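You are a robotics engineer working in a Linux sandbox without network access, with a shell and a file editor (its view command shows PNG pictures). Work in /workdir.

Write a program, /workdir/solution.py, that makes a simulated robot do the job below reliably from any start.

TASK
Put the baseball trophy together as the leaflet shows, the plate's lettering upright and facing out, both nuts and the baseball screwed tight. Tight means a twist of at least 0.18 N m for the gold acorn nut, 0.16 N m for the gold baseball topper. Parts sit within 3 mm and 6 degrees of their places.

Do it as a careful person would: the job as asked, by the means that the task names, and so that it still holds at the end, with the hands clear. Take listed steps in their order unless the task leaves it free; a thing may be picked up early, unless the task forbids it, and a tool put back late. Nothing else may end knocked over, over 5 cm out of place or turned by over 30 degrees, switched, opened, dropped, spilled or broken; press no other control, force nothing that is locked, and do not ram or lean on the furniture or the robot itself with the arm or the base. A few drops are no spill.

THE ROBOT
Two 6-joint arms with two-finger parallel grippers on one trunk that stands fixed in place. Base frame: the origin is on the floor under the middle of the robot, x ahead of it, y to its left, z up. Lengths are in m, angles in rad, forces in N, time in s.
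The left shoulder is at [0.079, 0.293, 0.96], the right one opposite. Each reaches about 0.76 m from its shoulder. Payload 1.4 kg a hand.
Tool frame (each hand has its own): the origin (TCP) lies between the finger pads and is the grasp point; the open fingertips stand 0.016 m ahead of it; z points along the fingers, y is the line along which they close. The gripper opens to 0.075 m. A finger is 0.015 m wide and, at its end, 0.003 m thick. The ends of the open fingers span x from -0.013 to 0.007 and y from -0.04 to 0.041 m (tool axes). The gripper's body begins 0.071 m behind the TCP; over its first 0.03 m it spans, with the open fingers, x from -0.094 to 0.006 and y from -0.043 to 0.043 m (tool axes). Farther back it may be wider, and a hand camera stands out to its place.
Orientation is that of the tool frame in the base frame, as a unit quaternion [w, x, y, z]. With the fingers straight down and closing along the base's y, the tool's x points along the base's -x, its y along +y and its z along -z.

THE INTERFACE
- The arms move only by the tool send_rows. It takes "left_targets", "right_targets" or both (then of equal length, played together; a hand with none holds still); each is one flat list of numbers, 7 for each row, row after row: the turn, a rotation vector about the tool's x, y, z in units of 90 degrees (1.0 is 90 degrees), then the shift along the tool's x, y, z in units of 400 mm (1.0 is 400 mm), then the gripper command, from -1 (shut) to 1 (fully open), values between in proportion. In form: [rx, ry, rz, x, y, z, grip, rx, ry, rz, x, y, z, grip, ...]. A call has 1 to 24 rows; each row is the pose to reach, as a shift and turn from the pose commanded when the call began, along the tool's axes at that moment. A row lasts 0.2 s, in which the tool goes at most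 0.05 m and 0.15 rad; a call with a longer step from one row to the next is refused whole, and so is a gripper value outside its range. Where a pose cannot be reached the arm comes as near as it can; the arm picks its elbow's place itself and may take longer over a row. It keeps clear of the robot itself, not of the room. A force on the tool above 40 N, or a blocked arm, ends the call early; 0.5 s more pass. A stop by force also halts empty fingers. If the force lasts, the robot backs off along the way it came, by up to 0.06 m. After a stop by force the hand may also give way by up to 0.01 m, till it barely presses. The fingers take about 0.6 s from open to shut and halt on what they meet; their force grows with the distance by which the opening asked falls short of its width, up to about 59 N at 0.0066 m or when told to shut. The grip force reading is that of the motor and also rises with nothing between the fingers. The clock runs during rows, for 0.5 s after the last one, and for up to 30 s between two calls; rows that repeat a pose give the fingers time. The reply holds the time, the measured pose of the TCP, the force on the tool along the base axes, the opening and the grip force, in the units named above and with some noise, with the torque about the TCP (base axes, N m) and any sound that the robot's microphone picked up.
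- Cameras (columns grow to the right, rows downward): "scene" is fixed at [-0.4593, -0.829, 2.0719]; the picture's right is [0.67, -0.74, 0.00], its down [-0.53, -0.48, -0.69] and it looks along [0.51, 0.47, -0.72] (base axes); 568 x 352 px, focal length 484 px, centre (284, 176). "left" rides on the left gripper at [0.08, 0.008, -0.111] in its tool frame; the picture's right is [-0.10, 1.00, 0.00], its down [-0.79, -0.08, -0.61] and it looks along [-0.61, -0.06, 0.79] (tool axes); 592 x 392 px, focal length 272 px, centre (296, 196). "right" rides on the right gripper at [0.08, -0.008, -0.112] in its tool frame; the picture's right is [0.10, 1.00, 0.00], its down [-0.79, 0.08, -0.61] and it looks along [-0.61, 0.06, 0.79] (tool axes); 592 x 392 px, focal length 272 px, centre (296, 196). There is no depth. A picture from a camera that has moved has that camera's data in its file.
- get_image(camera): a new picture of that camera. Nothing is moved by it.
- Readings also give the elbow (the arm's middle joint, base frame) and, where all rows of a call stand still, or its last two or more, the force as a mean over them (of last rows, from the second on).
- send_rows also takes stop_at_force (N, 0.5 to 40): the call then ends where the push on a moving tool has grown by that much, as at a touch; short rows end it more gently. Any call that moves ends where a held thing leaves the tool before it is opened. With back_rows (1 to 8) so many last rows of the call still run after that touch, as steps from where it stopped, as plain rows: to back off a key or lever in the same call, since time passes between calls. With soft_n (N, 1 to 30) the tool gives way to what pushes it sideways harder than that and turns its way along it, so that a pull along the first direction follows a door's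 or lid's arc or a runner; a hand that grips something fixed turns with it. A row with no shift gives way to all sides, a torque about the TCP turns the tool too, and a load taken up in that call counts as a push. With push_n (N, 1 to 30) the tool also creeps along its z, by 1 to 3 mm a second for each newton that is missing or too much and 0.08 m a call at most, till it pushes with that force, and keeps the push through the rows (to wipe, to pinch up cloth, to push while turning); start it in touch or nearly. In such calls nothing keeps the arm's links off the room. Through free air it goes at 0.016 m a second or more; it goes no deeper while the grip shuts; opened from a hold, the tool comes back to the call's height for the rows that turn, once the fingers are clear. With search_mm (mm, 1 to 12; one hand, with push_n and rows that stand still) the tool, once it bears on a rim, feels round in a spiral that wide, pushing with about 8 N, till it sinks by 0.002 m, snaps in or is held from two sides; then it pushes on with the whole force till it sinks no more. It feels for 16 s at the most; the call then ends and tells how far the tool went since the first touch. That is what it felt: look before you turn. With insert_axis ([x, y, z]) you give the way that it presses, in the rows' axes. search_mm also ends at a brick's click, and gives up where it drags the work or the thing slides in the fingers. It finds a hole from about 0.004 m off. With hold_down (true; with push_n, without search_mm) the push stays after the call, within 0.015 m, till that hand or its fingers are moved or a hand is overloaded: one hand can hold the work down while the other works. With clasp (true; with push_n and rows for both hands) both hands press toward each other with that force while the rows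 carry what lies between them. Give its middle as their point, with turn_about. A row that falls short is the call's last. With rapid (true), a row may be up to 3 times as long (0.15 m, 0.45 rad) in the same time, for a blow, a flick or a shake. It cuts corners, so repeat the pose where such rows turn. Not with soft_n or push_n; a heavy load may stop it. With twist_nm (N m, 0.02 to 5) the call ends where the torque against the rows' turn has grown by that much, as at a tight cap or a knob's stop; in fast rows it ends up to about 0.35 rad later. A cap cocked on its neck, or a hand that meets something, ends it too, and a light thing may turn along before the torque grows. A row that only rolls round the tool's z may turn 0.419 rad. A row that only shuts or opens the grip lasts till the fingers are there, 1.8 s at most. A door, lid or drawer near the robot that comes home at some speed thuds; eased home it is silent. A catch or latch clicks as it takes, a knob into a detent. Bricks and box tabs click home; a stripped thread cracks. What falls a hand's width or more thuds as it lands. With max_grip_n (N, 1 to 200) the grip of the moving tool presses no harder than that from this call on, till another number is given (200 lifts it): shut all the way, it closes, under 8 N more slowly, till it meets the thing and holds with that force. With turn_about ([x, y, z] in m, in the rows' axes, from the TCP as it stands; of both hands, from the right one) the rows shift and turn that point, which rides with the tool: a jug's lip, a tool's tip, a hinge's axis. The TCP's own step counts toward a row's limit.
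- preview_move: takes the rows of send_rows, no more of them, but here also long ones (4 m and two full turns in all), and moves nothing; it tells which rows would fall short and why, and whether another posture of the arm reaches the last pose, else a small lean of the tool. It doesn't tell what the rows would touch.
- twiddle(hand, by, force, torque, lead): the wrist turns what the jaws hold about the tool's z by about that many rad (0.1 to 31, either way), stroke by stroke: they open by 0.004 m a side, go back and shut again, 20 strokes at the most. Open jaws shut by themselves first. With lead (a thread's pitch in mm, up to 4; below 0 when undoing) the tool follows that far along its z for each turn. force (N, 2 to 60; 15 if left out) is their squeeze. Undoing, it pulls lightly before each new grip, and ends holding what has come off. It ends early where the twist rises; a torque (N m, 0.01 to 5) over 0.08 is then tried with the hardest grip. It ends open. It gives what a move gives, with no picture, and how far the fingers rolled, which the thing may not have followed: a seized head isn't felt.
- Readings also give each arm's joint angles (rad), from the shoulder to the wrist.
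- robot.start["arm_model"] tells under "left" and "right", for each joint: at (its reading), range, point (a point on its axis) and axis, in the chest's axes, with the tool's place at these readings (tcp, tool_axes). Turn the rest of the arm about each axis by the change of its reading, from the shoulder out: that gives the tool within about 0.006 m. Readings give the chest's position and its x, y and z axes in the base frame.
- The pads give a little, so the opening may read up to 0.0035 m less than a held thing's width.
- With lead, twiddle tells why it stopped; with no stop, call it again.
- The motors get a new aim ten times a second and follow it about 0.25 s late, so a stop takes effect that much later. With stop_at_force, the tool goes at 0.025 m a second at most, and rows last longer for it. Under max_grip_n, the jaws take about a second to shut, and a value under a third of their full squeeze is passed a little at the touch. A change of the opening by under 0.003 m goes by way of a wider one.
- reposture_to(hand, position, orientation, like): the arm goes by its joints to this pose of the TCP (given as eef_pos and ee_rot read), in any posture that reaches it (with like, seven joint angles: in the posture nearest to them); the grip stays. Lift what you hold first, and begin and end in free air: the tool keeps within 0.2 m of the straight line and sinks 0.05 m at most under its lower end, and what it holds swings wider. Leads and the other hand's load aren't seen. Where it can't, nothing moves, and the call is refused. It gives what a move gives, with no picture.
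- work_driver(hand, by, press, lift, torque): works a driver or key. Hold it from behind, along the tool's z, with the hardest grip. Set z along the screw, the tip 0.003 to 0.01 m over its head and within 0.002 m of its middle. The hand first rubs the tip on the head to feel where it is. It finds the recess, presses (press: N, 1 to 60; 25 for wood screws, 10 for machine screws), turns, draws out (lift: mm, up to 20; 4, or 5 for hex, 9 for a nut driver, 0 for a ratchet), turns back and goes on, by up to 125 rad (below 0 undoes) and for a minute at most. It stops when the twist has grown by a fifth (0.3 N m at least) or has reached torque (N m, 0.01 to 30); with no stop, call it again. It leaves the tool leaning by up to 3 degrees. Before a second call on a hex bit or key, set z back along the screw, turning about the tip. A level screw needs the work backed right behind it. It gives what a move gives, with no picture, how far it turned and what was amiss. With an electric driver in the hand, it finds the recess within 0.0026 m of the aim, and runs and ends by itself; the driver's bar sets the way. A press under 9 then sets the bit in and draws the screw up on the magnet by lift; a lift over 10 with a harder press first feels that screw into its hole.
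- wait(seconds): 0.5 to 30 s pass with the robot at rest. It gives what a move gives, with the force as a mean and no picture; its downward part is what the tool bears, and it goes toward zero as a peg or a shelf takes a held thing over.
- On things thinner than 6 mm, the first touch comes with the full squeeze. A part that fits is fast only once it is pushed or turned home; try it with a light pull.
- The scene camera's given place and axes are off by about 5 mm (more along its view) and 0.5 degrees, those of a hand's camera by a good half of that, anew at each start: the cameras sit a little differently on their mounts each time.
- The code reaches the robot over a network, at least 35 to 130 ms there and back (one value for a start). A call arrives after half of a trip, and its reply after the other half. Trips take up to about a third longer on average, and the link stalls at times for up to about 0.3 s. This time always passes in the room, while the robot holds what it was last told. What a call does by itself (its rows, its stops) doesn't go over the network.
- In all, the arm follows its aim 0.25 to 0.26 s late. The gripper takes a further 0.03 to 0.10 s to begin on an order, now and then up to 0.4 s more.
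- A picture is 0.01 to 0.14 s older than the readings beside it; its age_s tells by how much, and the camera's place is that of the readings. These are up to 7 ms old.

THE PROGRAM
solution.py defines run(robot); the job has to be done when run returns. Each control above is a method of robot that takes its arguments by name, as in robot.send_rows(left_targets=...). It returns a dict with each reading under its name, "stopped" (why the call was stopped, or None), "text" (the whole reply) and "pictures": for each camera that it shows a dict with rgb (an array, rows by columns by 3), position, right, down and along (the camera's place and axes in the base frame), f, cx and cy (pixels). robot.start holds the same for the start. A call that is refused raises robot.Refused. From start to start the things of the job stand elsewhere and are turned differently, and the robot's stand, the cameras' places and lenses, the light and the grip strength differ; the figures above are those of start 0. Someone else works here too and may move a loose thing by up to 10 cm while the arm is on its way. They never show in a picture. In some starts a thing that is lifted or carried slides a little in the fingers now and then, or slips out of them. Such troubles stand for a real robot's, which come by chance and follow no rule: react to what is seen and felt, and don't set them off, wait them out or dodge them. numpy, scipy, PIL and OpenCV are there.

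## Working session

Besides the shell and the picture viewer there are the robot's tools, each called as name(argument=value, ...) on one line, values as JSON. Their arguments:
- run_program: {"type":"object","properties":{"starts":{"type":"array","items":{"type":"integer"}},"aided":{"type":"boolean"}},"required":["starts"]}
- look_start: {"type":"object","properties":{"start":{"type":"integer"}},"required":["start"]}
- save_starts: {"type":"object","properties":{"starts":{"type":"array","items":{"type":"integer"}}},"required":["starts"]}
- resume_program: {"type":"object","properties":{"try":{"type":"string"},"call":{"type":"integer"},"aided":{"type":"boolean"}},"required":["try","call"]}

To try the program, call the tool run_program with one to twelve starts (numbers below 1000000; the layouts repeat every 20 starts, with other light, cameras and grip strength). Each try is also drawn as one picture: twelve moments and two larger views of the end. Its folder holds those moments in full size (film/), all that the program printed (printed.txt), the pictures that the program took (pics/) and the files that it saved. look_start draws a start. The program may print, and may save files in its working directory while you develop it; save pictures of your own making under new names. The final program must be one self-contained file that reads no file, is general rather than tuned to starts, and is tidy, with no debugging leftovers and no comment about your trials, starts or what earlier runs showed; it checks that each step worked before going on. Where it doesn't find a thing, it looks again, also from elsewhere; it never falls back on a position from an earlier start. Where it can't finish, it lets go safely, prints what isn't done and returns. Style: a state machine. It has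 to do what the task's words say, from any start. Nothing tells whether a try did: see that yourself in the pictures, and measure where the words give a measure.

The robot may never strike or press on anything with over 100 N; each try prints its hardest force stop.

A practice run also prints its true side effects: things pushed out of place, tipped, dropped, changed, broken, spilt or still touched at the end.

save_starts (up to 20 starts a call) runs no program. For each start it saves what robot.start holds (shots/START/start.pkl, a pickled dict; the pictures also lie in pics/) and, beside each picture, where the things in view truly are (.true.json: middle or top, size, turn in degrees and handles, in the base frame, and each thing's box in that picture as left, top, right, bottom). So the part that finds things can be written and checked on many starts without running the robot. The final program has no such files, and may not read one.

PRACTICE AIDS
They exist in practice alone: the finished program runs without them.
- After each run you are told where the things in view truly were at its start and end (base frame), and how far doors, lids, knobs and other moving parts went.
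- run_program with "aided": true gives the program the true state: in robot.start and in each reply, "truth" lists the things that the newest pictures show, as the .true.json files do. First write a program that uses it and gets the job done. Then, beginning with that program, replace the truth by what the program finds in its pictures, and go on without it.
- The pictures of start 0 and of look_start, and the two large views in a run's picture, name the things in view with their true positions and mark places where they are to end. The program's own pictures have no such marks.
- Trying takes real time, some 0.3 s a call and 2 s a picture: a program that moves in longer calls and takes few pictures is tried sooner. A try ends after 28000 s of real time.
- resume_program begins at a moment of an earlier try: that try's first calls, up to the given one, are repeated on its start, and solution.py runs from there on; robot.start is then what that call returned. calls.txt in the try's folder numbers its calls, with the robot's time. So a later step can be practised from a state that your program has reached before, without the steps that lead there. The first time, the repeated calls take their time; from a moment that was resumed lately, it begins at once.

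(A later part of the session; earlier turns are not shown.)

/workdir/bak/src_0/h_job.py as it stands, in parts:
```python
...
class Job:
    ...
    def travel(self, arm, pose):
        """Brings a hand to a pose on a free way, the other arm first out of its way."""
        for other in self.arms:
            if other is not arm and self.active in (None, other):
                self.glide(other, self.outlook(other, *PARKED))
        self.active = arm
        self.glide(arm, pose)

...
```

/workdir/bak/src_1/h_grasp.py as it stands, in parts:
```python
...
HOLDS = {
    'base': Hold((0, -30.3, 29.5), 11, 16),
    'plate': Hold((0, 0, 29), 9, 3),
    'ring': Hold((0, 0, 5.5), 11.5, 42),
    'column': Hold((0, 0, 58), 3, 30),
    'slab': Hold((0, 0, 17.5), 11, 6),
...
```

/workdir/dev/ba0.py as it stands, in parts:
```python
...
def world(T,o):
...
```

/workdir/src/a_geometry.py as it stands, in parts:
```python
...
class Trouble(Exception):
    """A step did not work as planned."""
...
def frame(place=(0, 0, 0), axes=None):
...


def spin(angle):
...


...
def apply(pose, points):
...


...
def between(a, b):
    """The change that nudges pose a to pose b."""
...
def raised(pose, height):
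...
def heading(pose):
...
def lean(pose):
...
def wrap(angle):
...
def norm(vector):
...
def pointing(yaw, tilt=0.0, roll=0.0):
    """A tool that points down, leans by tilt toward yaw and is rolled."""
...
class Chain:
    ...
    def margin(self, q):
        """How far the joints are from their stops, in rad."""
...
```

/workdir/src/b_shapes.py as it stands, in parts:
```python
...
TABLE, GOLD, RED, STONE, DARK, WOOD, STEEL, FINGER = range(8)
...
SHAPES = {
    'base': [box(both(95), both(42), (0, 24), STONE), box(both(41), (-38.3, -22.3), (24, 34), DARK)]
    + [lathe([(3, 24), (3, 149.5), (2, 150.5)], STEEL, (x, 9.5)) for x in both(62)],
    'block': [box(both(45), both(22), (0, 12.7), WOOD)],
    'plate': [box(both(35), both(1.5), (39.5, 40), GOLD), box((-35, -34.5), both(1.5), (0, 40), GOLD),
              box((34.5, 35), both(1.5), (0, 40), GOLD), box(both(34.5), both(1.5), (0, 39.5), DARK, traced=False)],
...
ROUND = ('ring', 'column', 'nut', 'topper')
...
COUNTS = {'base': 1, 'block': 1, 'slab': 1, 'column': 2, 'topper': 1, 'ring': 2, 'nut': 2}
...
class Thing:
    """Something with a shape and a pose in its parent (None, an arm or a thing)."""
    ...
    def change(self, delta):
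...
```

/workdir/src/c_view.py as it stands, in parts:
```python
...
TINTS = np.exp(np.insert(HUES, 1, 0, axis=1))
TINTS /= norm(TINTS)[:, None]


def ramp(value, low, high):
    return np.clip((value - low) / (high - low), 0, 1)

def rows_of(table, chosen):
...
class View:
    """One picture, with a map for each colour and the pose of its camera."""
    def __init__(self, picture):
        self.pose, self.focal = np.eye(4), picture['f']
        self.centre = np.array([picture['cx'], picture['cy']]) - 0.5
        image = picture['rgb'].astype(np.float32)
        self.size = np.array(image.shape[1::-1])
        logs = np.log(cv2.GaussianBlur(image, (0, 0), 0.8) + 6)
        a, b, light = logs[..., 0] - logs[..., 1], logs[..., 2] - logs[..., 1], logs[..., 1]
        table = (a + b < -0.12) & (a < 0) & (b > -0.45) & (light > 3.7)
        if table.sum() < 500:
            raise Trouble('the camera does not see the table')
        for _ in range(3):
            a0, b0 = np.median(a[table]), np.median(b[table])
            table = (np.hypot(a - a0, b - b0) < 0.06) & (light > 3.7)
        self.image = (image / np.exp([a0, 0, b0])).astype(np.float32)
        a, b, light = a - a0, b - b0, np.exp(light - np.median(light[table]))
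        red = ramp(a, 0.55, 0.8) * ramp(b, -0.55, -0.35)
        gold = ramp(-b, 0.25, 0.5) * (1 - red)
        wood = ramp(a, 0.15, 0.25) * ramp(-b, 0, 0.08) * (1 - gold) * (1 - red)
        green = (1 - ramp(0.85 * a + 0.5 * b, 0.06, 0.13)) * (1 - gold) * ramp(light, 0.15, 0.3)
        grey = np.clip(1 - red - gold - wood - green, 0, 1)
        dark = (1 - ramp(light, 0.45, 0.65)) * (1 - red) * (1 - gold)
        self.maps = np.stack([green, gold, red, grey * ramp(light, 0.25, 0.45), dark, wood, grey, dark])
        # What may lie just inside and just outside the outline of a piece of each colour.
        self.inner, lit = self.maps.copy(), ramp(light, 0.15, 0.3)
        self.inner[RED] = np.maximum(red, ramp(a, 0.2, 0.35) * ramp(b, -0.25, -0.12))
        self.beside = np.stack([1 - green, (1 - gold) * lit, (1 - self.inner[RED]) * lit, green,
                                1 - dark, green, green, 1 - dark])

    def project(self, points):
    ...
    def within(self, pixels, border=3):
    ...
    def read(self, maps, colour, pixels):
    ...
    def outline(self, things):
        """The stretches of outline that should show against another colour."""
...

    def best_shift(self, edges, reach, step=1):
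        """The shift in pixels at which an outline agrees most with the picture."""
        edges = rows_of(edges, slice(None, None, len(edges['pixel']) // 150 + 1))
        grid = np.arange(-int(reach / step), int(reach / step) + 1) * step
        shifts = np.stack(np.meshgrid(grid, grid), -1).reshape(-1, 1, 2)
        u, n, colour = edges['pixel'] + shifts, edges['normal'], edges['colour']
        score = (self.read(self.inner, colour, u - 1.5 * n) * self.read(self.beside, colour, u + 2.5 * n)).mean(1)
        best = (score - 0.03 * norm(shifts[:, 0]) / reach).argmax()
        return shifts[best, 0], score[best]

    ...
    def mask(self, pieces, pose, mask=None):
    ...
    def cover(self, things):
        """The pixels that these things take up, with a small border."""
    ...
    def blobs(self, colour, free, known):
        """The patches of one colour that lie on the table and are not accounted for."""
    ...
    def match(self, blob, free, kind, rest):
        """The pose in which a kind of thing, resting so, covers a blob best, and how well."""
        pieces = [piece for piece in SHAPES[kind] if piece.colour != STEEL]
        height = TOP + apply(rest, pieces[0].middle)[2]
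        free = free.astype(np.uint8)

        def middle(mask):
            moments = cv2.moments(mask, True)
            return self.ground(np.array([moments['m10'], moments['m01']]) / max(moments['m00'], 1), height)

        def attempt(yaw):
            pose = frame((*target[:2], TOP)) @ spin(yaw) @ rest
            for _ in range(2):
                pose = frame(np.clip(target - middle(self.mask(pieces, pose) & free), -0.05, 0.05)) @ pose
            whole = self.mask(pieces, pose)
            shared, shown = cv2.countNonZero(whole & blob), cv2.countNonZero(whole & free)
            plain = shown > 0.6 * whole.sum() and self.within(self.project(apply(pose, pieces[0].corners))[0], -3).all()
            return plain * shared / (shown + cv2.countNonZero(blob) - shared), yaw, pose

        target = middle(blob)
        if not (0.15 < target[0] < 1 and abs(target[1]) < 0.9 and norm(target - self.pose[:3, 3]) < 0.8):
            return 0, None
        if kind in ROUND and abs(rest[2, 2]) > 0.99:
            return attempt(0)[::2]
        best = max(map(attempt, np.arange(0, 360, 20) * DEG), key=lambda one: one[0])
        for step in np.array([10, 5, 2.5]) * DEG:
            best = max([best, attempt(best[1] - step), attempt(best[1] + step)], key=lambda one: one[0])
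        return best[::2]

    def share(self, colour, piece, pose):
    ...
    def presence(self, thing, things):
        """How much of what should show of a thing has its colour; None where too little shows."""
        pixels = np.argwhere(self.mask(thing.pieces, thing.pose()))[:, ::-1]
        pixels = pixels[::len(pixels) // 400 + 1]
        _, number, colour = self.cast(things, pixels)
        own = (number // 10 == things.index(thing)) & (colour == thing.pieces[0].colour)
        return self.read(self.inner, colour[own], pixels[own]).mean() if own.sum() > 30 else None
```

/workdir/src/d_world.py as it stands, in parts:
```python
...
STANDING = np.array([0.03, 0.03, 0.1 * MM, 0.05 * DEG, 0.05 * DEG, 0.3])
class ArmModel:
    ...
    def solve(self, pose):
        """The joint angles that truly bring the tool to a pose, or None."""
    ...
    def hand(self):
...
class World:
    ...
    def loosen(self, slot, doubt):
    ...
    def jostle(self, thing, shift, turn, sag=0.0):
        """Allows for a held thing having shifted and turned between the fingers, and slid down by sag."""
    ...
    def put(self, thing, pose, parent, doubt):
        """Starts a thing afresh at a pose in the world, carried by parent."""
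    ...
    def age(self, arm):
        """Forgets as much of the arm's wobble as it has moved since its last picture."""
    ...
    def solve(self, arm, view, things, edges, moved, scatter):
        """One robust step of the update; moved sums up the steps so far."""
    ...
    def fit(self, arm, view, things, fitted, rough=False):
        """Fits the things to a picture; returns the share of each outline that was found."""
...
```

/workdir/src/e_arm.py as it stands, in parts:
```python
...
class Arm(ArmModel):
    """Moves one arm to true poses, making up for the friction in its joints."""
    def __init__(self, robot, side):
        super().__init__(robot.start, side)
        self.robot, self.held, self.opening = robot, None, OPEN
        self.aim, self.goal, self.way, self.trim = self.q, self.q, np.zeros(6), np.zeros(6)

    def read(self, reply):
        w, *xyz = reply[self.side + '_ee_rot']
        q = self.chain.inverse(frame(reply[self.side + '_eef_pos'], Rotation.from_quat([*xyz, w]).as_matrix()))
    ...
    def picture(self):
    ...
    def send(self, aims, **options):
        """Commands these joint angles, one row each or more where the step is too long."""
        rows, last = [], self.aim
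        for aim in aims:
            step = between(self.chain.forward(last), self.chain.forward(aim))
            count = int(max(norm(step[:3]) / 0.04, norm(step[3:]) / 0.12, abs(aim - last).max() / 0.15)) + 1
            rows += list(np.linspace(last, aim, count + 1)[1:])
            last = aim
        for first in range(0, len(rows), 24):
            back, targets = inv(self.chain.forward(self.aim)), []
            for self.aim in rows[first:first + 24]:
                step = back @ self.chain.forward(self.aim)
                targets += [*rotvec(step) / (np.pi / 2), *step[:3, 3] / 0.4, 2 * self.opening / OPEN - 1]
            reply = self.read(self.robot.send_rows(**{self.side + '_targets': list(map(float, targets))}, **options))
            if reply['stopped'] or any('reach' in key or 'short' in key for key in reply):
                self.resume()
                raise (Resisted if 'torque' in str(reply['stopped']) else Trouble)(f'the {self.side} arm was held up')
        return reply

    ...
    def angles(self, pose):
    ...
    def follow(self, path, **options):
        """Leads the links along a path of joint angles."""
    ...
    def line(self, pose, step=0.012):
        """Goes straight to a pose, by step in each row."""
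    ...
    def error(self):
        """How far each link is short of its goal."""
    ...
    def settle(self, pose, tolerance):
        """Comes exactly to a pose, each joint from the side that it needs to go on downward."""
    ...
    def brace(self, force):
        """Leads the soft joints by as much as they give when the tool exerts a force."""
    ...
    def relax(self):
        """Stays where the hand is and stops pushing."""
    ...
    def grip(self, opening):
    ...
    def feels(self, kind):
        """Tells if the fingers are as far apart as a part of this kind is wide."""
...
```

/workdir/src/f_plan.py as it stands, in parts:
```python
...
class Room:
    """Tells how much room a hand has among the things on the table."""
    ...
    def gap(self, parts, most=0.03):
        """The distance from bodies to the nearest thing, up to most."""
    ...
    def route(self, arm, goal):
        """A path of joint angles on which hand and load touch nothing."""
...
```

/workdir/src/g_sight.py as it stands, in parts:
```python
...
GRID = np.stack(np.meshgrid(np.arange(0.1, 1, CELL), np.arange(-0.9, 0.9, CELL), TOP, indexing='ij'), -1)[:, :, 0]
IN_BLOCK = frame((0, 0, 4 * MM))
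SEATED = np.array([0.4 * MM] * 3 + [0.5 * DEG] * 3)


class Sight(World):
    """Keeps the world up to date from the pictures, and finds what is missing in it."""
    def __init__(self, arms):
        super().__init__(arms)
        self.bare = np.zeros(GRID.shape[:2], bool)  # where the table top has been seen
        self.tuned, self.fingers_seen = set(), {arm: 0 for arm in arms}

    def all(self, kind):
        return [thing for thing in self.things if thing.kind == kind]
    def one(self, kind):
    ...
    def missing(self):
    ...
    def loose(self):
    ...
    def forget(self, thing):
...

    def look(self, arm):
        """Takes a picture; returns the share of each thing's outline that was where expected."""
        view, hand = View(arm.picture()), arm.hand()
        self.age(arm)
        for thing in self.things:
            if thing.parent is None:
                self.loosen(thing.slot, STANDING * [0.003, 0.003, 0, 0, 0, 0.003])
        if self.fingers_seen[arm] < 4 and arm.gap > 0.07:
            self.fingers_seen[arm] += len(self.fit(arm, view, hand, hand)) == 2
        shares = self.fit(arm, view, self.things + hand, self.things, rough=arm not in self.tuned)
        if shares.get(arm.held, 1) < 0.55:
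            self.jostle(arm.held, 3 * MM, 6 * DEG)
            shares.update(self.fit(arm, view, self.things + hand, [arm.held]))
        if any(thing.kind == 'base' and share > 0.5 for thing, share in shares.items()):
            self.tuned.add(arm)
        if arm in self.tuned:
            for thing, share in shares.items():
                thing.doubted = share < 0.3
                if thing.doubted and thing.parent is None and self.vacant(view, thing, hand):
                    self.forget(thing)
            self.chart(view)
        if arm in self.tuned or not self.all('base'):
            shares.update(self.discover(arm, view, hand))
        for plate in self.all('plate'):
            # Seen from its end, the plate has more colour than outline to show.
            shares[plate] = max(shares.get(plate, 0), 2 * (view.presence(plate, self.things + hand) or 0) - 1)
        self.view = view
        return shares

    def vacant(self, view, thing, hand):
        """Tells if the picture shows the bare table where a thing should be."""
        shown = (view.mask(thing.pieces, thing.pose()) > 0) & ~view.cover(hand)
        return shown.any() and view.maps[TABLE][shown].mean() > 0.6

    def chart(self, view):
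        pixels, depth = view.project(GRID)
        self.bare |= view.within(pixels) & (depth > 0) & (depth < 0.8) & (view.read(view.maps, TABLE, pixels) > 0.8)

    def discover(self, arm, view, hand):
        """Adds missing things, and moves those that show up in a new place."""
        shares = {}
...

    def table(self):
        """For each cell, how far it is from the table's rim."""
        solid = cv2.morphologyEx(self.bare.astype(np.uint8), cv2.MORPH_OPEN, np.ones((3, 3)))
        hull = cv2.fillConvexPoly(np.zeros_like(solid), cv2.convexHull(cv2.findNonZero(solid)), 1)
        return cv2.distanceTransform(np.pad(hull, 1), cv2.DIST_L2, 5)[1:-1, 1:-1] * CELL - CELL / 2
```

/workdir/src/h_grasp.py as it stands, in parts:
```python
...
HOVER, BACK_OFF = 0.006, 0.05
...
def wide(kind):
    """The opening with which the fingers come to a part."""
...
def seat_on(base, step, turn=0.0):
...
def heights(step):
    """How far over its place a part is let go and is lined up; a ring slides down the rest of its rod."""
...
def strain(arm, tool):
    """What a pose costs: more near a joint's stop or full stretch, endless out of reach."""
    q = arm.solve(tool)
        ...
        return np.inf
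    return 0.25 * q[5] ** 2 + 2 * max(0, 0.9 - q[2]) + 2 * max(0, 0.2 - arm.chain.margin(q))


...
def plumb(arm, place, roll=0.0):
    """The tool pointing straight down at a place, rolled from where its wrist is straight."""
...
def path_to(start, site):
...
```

View /workdir/tmp/a.png

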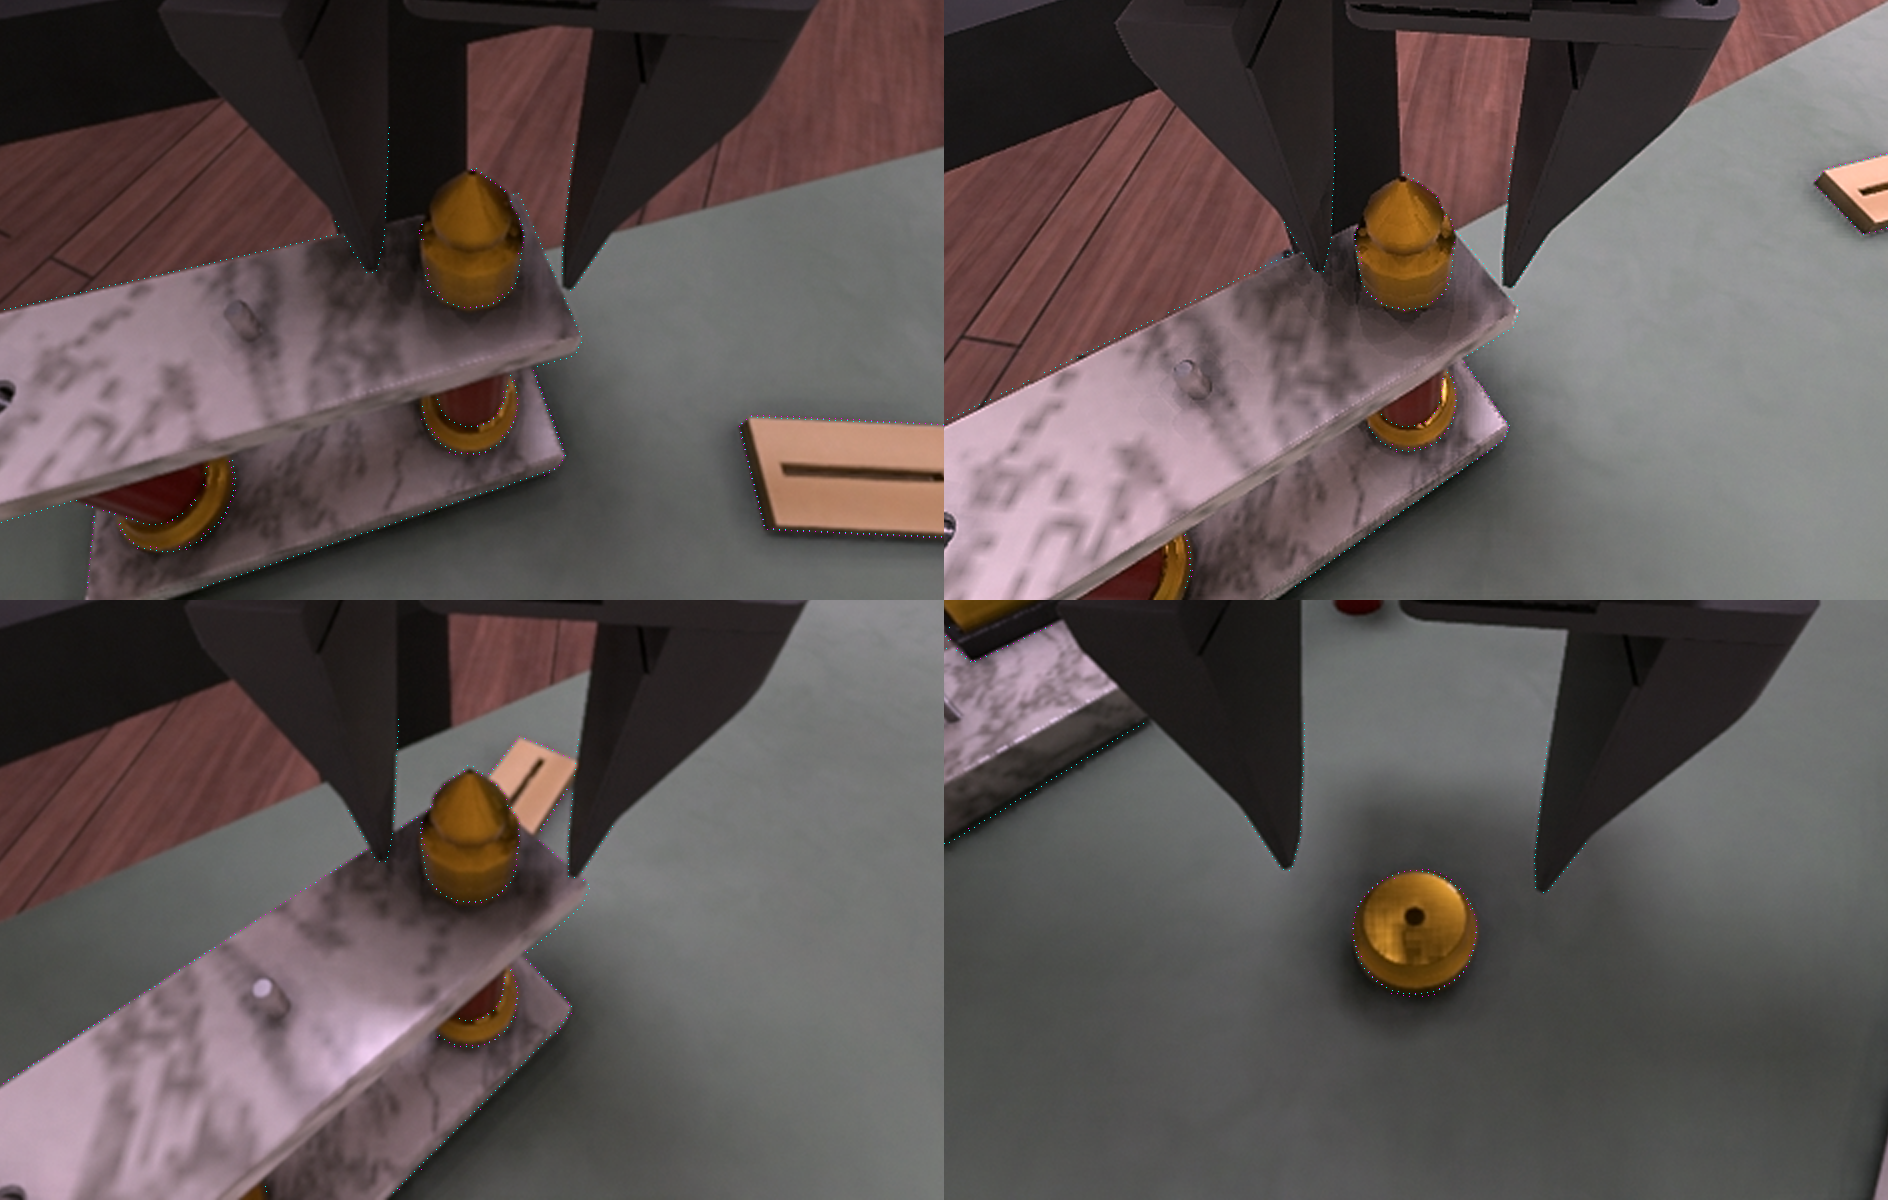

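```bash
cd /workdir; python - <<'E'
def edit(p,*pairs):
    s=open(p).read()
    for a,b in pairs:
        assert s.count(a)==1,(p,a,s.count(a))
        s=s.replace(a,b)
    open(p,'w').write(s)
edit('src/c_view.py',
("""        self.inner[RED] = np.maximum(red, ramp(a, 0.2, 0.35) * ramp(b, -0.25, -0.12))
""","""        self.inner[RED] = np.maximum(red, ramp(a, 0.2, 0.35) * ramp(b, -0.25, -0.12))
        self.inner[[STONE, STEEL]] *= 1 - ramp(a, 0.33, 0.43)
"""),
("""    def best_shift(self, edges, reach, step=1):""",
'''    def agreement(self, edges, pixels, inward=1.5, outward=2.5):
        """How well an outline, with its points at these pixels, parts its colour from another."""
        n, colour = edges['normal'], edges['colour']
        return (self.read(self.inner, colour, pixels - inward * n) * self.read(self.beside, colour, pixels + outward * n)).mean(-1)

    def best_shift(self, edges, reach, step=1):'''),
("""        u, n, colour = edges['pixel'] + shifts, edges['normal'], edges['colour']
        score = (self.read(self.inner, colour, u - 1.5 * n) * self.read(self.beside, colour, u + 2.5 * n)).mean(1)
""","""        score = self.agreement(edges, edges['pixel'] + shifts)
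"""),
('''"""The pose in which a kind of thing, resting so, covers a blob best, and how well."""''',
 '''"""The pose in which a kind of thing, resting so, covers a blob best."""'''),
("""            return plain * shared / (shown + cv2.countNonZero(blob) - shared), yaw, pose
""","""            return Match(shared / (shown + cv2.countNonZero(blob) - shared), plain, kind, pose, yaw)
"""),
("            return 0, None\n","            return Match(0, False, kind, None, 0)\n"),
("            return attempt(0)[::2]\n","            return attempt(0)\n"),
("""key=lambda one: one[0])
        for step in np.array([10, 5, 2.5]) * DEG:
            best = max([best, attempt(best[1] - step), attempt(best[1] + step)], key=lambda one: one[0])
        return best[::2]
""","""key=lambda one: one.score)
        for step in np.array([10, 5, 2.5]) * DEG:
            best = max([best, attempt(best.yaw - step), attempt(best.yaw + step)], key=lambda one: one.score)
        return best
"""),
("""TINTS /= norm(TINTS)[:, None]
""","""TINTS /= norm(TINTS)[:, None]

# How well a kind of thing in a pose covers a patch of colour, and if enough of it is in plain view.
Match = namedtuple('Match', 'score plain kind pose yaw')
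"""),
("""own.sum() > 30 else None""","""own.sum() > 30 else 0.0"""),
('''has its colour; None where too little shows."""''','''has its colour."""'''))

s=open('src/g_sight.py').read()
a=s.index("    def look(self, arm):"); b=s.index("    def table(self):")
s=s[:a]+'''    def look(self, arm):
        """Takes a picture and brings the world up to date with it."""
        self.view, self.hand = View(arm.picture()), arm.hand()
        self.age(arm)
        for thing in self.things:
            if thing.parent is None:
                self.loosen(thing.slot, STANDING * [0.003, 0.003, 0, 0, 0, 0.003])
        if self.fingers_seen[arm] < 4 and arm.gap > 0.07:
            self.fingers_seen[arm] += len(self.fit(arm, self.view, self.hand, self.hand)) == 2
        self.shares = self.fit(arm, self.view, self.things + self.hand, self.things, rough=arm not in self.tuned)
        if self.shares.get(arm.held, 1) < 0.55:
            self.jostle(arm.held, 3 * MM, 6 * DEG)
            self.refit(arm, arm.held)
        if any(self.shares.get(base, 0) > 0.5 for base in self.all('base')):
            self.tuned.add(arm)
        if arm in self.tuned:
            self.chart()
            for thing in [thing for thing in self.shares if thing.parent is None]:
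                thing.doubted = self.share(thing) < (0.5 if thing.kind in ROUND else 0.3)
                if thing.doubted and thing.kind == 'base':
                    self.trace(arm, thing)
                elif thing.doubted and self.vacant(thing):
                    self.forget(thing)
        if arm in self.tuned or not self.all('base'):
            self.discover(arm)

    def refit(self, arm, thing):
        self.shares.update(dict.fromkeys(self.stack(thing), 0))
        self.shares.update(self.fit(arm, self.view, self.things + self.hand, self.stack(thing)))

    def share(self, thing):
        """How much of its outline, or of that of a part on it, the last picture has where expected."""
        return max(self.shares.get(one, 0) for one in self.stack(thing))

    def sees(self, thing):
        """Tells if the last picture shows a thing where it should be, by its outline or else by its colour."""
        if thing not in self.things:
            return False
        enough = {'plate': 0.65, 'base': 1}.get(thing.kind, 0.87)
        return self.share(thing) > 0.3 or self.view.presence(thing, self.things + self.hand) > enough

    def vacant(self, thing):
        """Tells if the picture shows the bare table where a thing should be."""
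        shown = (self.view.mask(thing.pieces, thing.pose()) > 0) & ~self.view.cover(self.hand)
        return shown.any() and self.view.maps[TABLE][shown].mean() > 0.6

    def chart(self):
        view = self.view
        pixels, depth = view.project(GRID)
        self.bare |= view.within(pixels) & (depth > 0) & (depth < 0.8) & (view.read(view.maps, TABLE, pixels) > 0.8)

    def trace(self, arm, base):
        """Looks for the base, with all that is on it, round about where it was."""
        view, stack, pose = self.view, self.stack(base), base.pose()
        edges = view.outline(stack)
        edges = rows_of(edges, np.flatnonzero(edges['colour'] != STEEL)[::len(edges['pixel']) // 120 + 1])
        if len(edges['pixel']) < 60 or not view.within(view.project(apply(pose, base.pieces[0].corners))[0]).all():
            return
        points = np.array([apply(inv(pose) @ stack[i].pose(), point) for i, point in zip(edges['thing'], edges['point'])])
        steps = np.arange(-30, 31) * 0.004
        shifts, tries = np.array(list(itertools.product(steps, steps, [0]))), []
        for turn in np.arange(-8, 9) * 4 * DEG:
            scores = view.agreement(edges, view.project(apply(pose @ spin(turn), points) + shifts[:, None])[0], 4, 5)
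            tries.append((scores.max(), frame(shifts[scores.argmax()]) @ pose @ spin(turn)))
        score, found = max(tries, key=lambda one: one[0])
        if score > max(0.5, view.agreement(edges, edges['pixel'], 4, 5) + 0.15):
            self.put(base, found, None, PUT_DOWN)
            self.refit(arm, base)
            base.doubted = self.share(base) < 0.3

    def discover(self, arm):
        """Adds missing things, and moves those that show up in a new place."""
        view = self.view
        for colour in (STONE, WOOD, RED, GOLD):
            lost = [thing for thing in self.things if thing.doubted and thing.parent is None]
            kinds = [kind for kind in COUNTS if SHAPES[kind][0].colour == colour]
            if not set(kinds) & {*self.missing(), *(thing.kind for thing in lost)}:
                continue
            sure = [thing for thing in self.things if thing not in lost and thing.parent not in lost]
            known = view.cover(sure)
            free = ~known & ~view.cover(self.hand)
            for blob in view.blobs(colour, free, known):
                open_ = free & (view.maps[GOLD] + view.maps[DARK] < 0.5) | (blob > 0) if colour == WOOD else free
                match = max((view.match(blob, open_, kind, np.eye(4)) for kind in kinds), key=lambda one: one.score)
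                if match.score < 0.7 or not match.plain or not (arm in self.tuned or match.kind == 'base'):
                    continue
                if Room(sure).gap([(match.kind, match.pose)]) < -0.003:
                    continue
                stale = [thing for thing in self.all(match.kind) if thing in lost and thing.doubted]
                if stale:
                    self.admit(arm, min(stale, key=lambda thing: norm(thing.place() - match.pose[:3, 3])), match.pose)
                elif match.kind in self.missing():
                    self.admit(arm, Thing(match.kind), match.pose)

    def admit(self, arm, thing, pose):
        """Puts a thing at a pose where a patch suggests it, if its outline bears that out."""
        view, before = self.view, (list(self.things), thing.local)
        if thing.kind == 'base':
            pose = max(pose, pose @ spin(np.pi), key=lambda one: view.share(DARK, thing.pieces[1], one))
            if view.share(DARK, thing.pieces[1], pose) < 0.3:
                return
        if thing.kind == 'block' and pose[0, 1] < 0:
            pose = pose @ spin(np.pi)
        for other in self.loose():
            if other.doubted and other is not thing and Room([other]).gap([(thing.kind, pose)]) < 0:
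                self.forget(other)
        self.put(thing, pose, None, STANDING)
        if thing.kind == 'block' and not self.all('plate'):
            self.put(Thing('plate'), pose @ IN_BLOCK, thing, SEATED)
        self.refit(arm, thing)
        if self.shares[thing] < (0.6 if thing.kind in ROUND else 0.4):
            self.things, thing.local = before
            thing.doubted = True
        elif thing.kind == 'base':
            self.tuned.add(arm)

'''+s[b:]
s=s.replace("""SEATED = np.array([0.4 * MM] * 3 + [0.5 * DEG] * 3)
""","""SEATED = np.array([0.4 * MM] * 3 + [0.5 * DEG] * 3)
PUT_DOWN = STANDING * [0.1, 0.1, 1, 1, 1, 0.2]
""").replace("""        self.tuned, self.fingers_seen = set(), {arm: 0 for arm in arms}
""","""        self.tuned, self.fingers_seen = set(), {arm: 0 for arm in arms}
        self.view, self.hand, self.shares = None, [], {}  # of the last picture
""")
s=s.replace("""            self.things, thing.local = before
            thing.doubted = True
""","""            self.things, thing.doubted = things, True
            thing.local, self.shares[thing] = pose if former is None else former, 0
""").replace("view, before = self.view, (list(self.things), thing.local)","view, things, former = self.view, list(self.things), thing.local")
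open('src/g_sight.py','w').write(s)

edit('src/e_arm.py',
("norm(step[3:]) / 0.12,","norm(step[3:]) / 0.145,"),
("""        self.aim, self.goal, self.way, self.trim = self.q, self.q, np.zeros(6), np.zeros(6)
""","""        self.aim, self.goal, self.way, self.trim = self.q, self.q, np.zeros(6), np.zeros(6)
        self.idle = [0.05]  # readings of the torque while the wrist turned freely
        self.shunned = []  # joint angles of grasps that did not work out
"""))
edit('src/h_grasp.py',
('''    """What a pose costs: more near a joint's stop or full stretch, endless out of reach."""''',
 '''    """What a pose costs: more near a joint's stop, full stretch or a grasp that failed, endless out of reach."""'''),
("""    return 0.25 * q[5] ** 2 + 2 * max(0, 0.9 - q[2]) + 2 * max(0, 0.2 - arm.chain.margin(q))
""","""    return (0.25 * q[5] ** 2 + 2 * max(0, 0.9 - q[2]) + 2 * max(0, 0.2 - arm.chain.margin(q))
            + sum(abs(q - shunned).max() < 0.2 for shunned in arm.shunned))
"""))
E
cat > src/i_skills.py <<'E'
from h_grasp import *
# ------------------------------------------------------------------- skills

PARKED = (0.26, 0.52, 1.0, 0.8, 0.15)
DRAG_FORCE = 7
THREAD = 6 * MM  # how far a nut runs down its thread, by a millimetre each turn
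STROKE = 2.05, -1.68  # the hand's roll at the start and the end of a stroke; what is left is for the last pull
SNUG, TIGHT = 0.08, 0.33  # N m beyond the wrist's friction; tight is well over what is asked, yet turns no trophy


def outlook(arm, x, y, z, yaw, tilt):
    side = np.sign(arm.chain.shoulder[1])
    return frame((x, side * y, z)) @ pointing(side * yaw, tilt)


def roll_of(arm, place):
    return wrap(heading(arm.pose(arm.goal)) - heading(plumb(arm, place)))


def standing(pose):
    return frame((*pose[:2, 3], TOP)) @ spin(heading(pose))


class Hands:
    """The moves that the job is made of, each guided and checked by sight."""

    def __init__(self, robot):
        self.arms = [Arm(robot, side) for side in ('right', 'left')]
        self.world = Sight(self.arms)
        self.active = None

    def room(self, *without):
        return Room([thing for thing in self.world.things if thing not in without])

    def travel(self, arm, pose):
        """Brings a hand to a pose on a free way, the other arm first out of its way."""
        for other in self.arms:
            if other is not arm and self.active in (None, other):
                self.glide(other, outlook(other, *PARKED))
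        self.active = arm
        self.glide(arm, pose)

    def glide(self, arm, pose):
        arm.trim = np.zeros(6)
        arm.follow(self.room(arm.held).route(arm, arm.angles(pose)))

    def watch(self, arm, *things):
        """Takes a picture in which these things have to show."""
        if arm.held:
            self.world.jostle(arm.held, 0.1 * MM, 0.2 * DEG, sag=3 * MM)
        self.world.look(arm)
        for thing in things:
            if not self.world.sees(thing):
                raise Trouble(f'the {thing.kind} is not where it should be')

    def touched(self):
        """Allows for the base having been pushed a little."""
        self.world.loosen(self.world.one('base').slot, PUT_DOWN * [0.3, 0.3, 0, 0, 0, 0.2])

    def take(self, arm, thing, tool):
        """Closes the fingers on a part, following it by sight."""
        relative = inv(thing.pose()) @ tool
        arm.opening = wide(thing.kind)
        self.travel(arm, raised(tool, BACK_OFF))
        self.watch(arm, thing)
        if norm(between(tool, thing.pose() @ relative)[:3]) > 0.008:
            raise Trouble(f'the {thing.kind} has moved')
        arm.line(raised(thing.pose() @ relative, 0.014))
        self.watch(arm, thing)
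        arm.settle(raised(thing.pose() @ relative, 0.01), 0.0012)
        arm.line(thing.pose() @ relative, 0.006)
        arm.grip(0)
        if not arm.feels(thing.kind):
            raise Trouble(f'the fingers missed the {thing.kind}')
        pose, tool = thing.pose(), arm.pose()
        off = apply(inv(tool) @ pose, np.array(HOLDS[thing.kind].place) * MM)[1]
        self.world.put(thing, frame(-off * tool[:3, 1]) @ pose, arm, np.zeros(6))
        self.world.jostle(thing, 0.5 * MM, 0.4 * DEG)
        arm.held = thing

    def drag(self, arm, site):
        """Slides the base over the table by its holder."""
        base = arm.held
        path = path_to(standing(base.pose()), site)
        relative, way = inv(path[0]) @ arm.pose(arm.goal), between(path[0], site)[:3]
        arm.brace(DRAG_FORCE * way / norm(way))
        for pose in path[1:]:
            arm.line(pose @ relative, 0.006)
            arm.trim = np.clip(arm.trim + 0.5 * arm.error(), -0.2, 0.2)
            self.world.jostle(base, 1 * MM, 2 * DEG)
            self.world.look(arm)
        arm.relax()
        self.let_go(arm, standing(base.pose()), None, PUT_DOWN)
        self.watch(arm, base)

    def lift(self, arm):
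        """Raises the part that the fingers have closed on and sees how it sits in them."""
        arm.line(raised(arm.pose(arm.goal), 0.035), 0.008)
        self.watch(arm, arm.held)

    def let_go(self, arm, pose, parent, doubt):
        """Opens the fingers and lifts them clear of the part, which then is at pose."""
        thing, arm.held = arm.held, None
        self.world.put(thing, pose, parent, doubt)
        arm.grip(wide(thing.kind))
        self.rise(arm, 0.04)

    def rise(self, arm, height):
        """Lifts the hand straight up, by as much of this height as it can."""
        arm.trim = np.zeros(6)
        poses = [raised(arm.pose(), part) for part in np.linspace(height, 0, 8, endpoint=False)]
        arm.line(next((pose for pose in poses if arm.chain.margin(arm.solve(pose)) > 0.03), poses[-1]))

    def set_down(self, arm, pose):
        """Stands the held part on the table."""
        thing = arm.held
        self.travel(arm, raised(pose, 0.03) @ inv(thing.local))
        self.watch(arm, thing)
        arm.line(raised(pose, 0.01) @ inv(thing.local))
        arm.trim = 0.6 * arm.error()
        arm.line(raised(pose, -0.003) @ inv(thing.local), 0.004)
        self.let_go(arm, standing(thing.pose()), None, PUT_DOWN)
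        self.watch(arm, thing)

    def sink(self, arm, depth):
        arm.line(raised(arm.pose(arm.goal), -depth), 0.004 if depth < 0.02 else 0.008)

    def seat(self, step, turn=0.0):
        """Where a part belongs; the topper's stud is on the slab, which has some play on its rods."""
        pose = seat_on(self.world.one('base').pose(), step, turn)
        if step.kind == 'topper':
            pose[:2, 3] = self.world.one('slab').place()[:2]
        return pose

    def over_seat(self, thing, step):
        """The way from a step's place to a part."""
        return thing.place() - self.seat(step)[:3, 3]

    def align(self, arm, step, turn, offset):
        """Brings the held part right over its place, looking until it is."""
        base, thing = self.world.one('base'), arm.held
        for attempt in range(4):
            self.watch(arm, base, thing)
            over = frame((*offset, heights(step)[1])) @ self.seat(step, turn)
            miss = between(thing.pose(), over)
            if norm(miss[:2]) > 0.02:
                raise Trouble('the base has moved')
            if attempt and norm(miss[:2]) < 0.0009 and abs(miss[2]) < 0.002 and norm(miss[3:]) < 0.7 * DEG:
                break
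            arm.settle(over @ inv(thing.local), 0.0008)

    def thread(self, arm, step, turn):
        """Gets the held part started on its rod or in its slot, trying a little aside where it meets the rim."""
        thing, entry = arm.held, heights(step)[1] - HOVER
        for attempt in range(10):
            offset = 0.0006 * np.sqrt(max(0, attempt - 1)) * np.array([np.cos(2.4 * attempt), np.sin(2.4 * attempt)])
            self.align(arm, step, turn, offset)
            over = arm.pose(arm.goal)
            self.sink(arm, self.over_seat(thing, step)[2] - entry + 0.008)
            self.world.jostle(thing, 0.4 * MM, 0.8 * DEG)
            self.watch(arm, thing)
            off = self.over_seat(thing, step)
            if off[2] < entry - 0.004 and norm(off[:2]) < 0.004 and lean(thing.pose()) < 4 * DEG:
                return
            arm.line(over)
            self.touched()
        raise Trouble(f'the {step.kind} does not go on')

    def swing(self, arm, place, roll, pace=0.1, **options):
        """Rolls the hand, pointing down at a place, to an angle; returns the torque against tightening."""
        start = roll_of(arm, place)
        rolls = np.linspace(start, roll, int(abs(roll - start) / pace) + 2)[1:]
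        return arm.follow([arm.angles(plumb(arm, place, one)) for one in rolls], **options)[arm.side + '_moment'][2]

    def stroke(self, arm, place, torques):
        """Turns what the fingers hold, by small steps while it resists; tells if it came tight.

        torques holds what was felt since it began to resist, from stroke to stroke.
        """
        while True:
            roll = roll_of(arm, place)
            if len(torques) > 4 and np.mean(torques[-4:]) < SNUG:
                torques.clear()
            if torques and arm.chain.margin(arm.solve(plumb(arm, place, roll - 0.04))) > 0.025:
                torques.append(self.swing(arm, place, roll - 0.04) - np.median(arm.idle))
                if np.mean(torques[-2:]) > TIGHT:
                    return True
            elif roll < STROKE[1] + 0.05:
                return False
            else:
                try:
                    arm.idle.append(self.swing(arm, place, STROKE[1], twist_nm=0.2))
                    torques += [0] * int(arm.idle[-1] - np.median(arm.idle) > SNUG)
                except Resisted:
                    torques.append(0)

    def screw(self, arm, thing, step):
        """Turns a part that sits on its thread down till it is tight."""
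        hold, torques = HOLDS[thing.kind], [0] * int(self.over_seat(thing, step)[2] < 1.5 * MM)

        def place():
            rest = np.clip(self.over_seat(thing, step)[2], 0, THREAD)
            return self.seat(step)[:3, 3] + (0, 0, rest + (hold.place[2] + hold.depth - 1) * MM)

        arm.opening = wide(thing.kind)
        self.travel(arm, raised(plumb(arm, place(), STROKE[0]), 0.04))
        self.watch(arm, thing)
        arm.line(plumb(arm, place(), STROKE[0]), 0.006)
        for _ in range(16):
            self.watch(arm, thing)
            arm.grip(0)
            if not arm.feels(thing.kind):
                raise Trouble(f'the fingers missed the {thing.kind}')
            tight = self.stroke(arm, place(), torques)
            if torques:
                arm.relax()
                self.touched()
            arm.grip(wide(thing.kind))
            self.world.loosen(thing.slot, SEATED * [0, 0, 1, 0, 0, 0])
            if tight:
                return self.rise(arm, 0.04)
            thing.change(np.array([0, 0, (STROKE[1] - STROKE[0]) / (2 * np.pi) * MM, 0, 0, 0]))
            self.swing(arm, place(), STROKE[0], pace=0.13)
        raise Trouble(f'the {thing.kind} does not get tight')
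E
```

```text
(no output)
```

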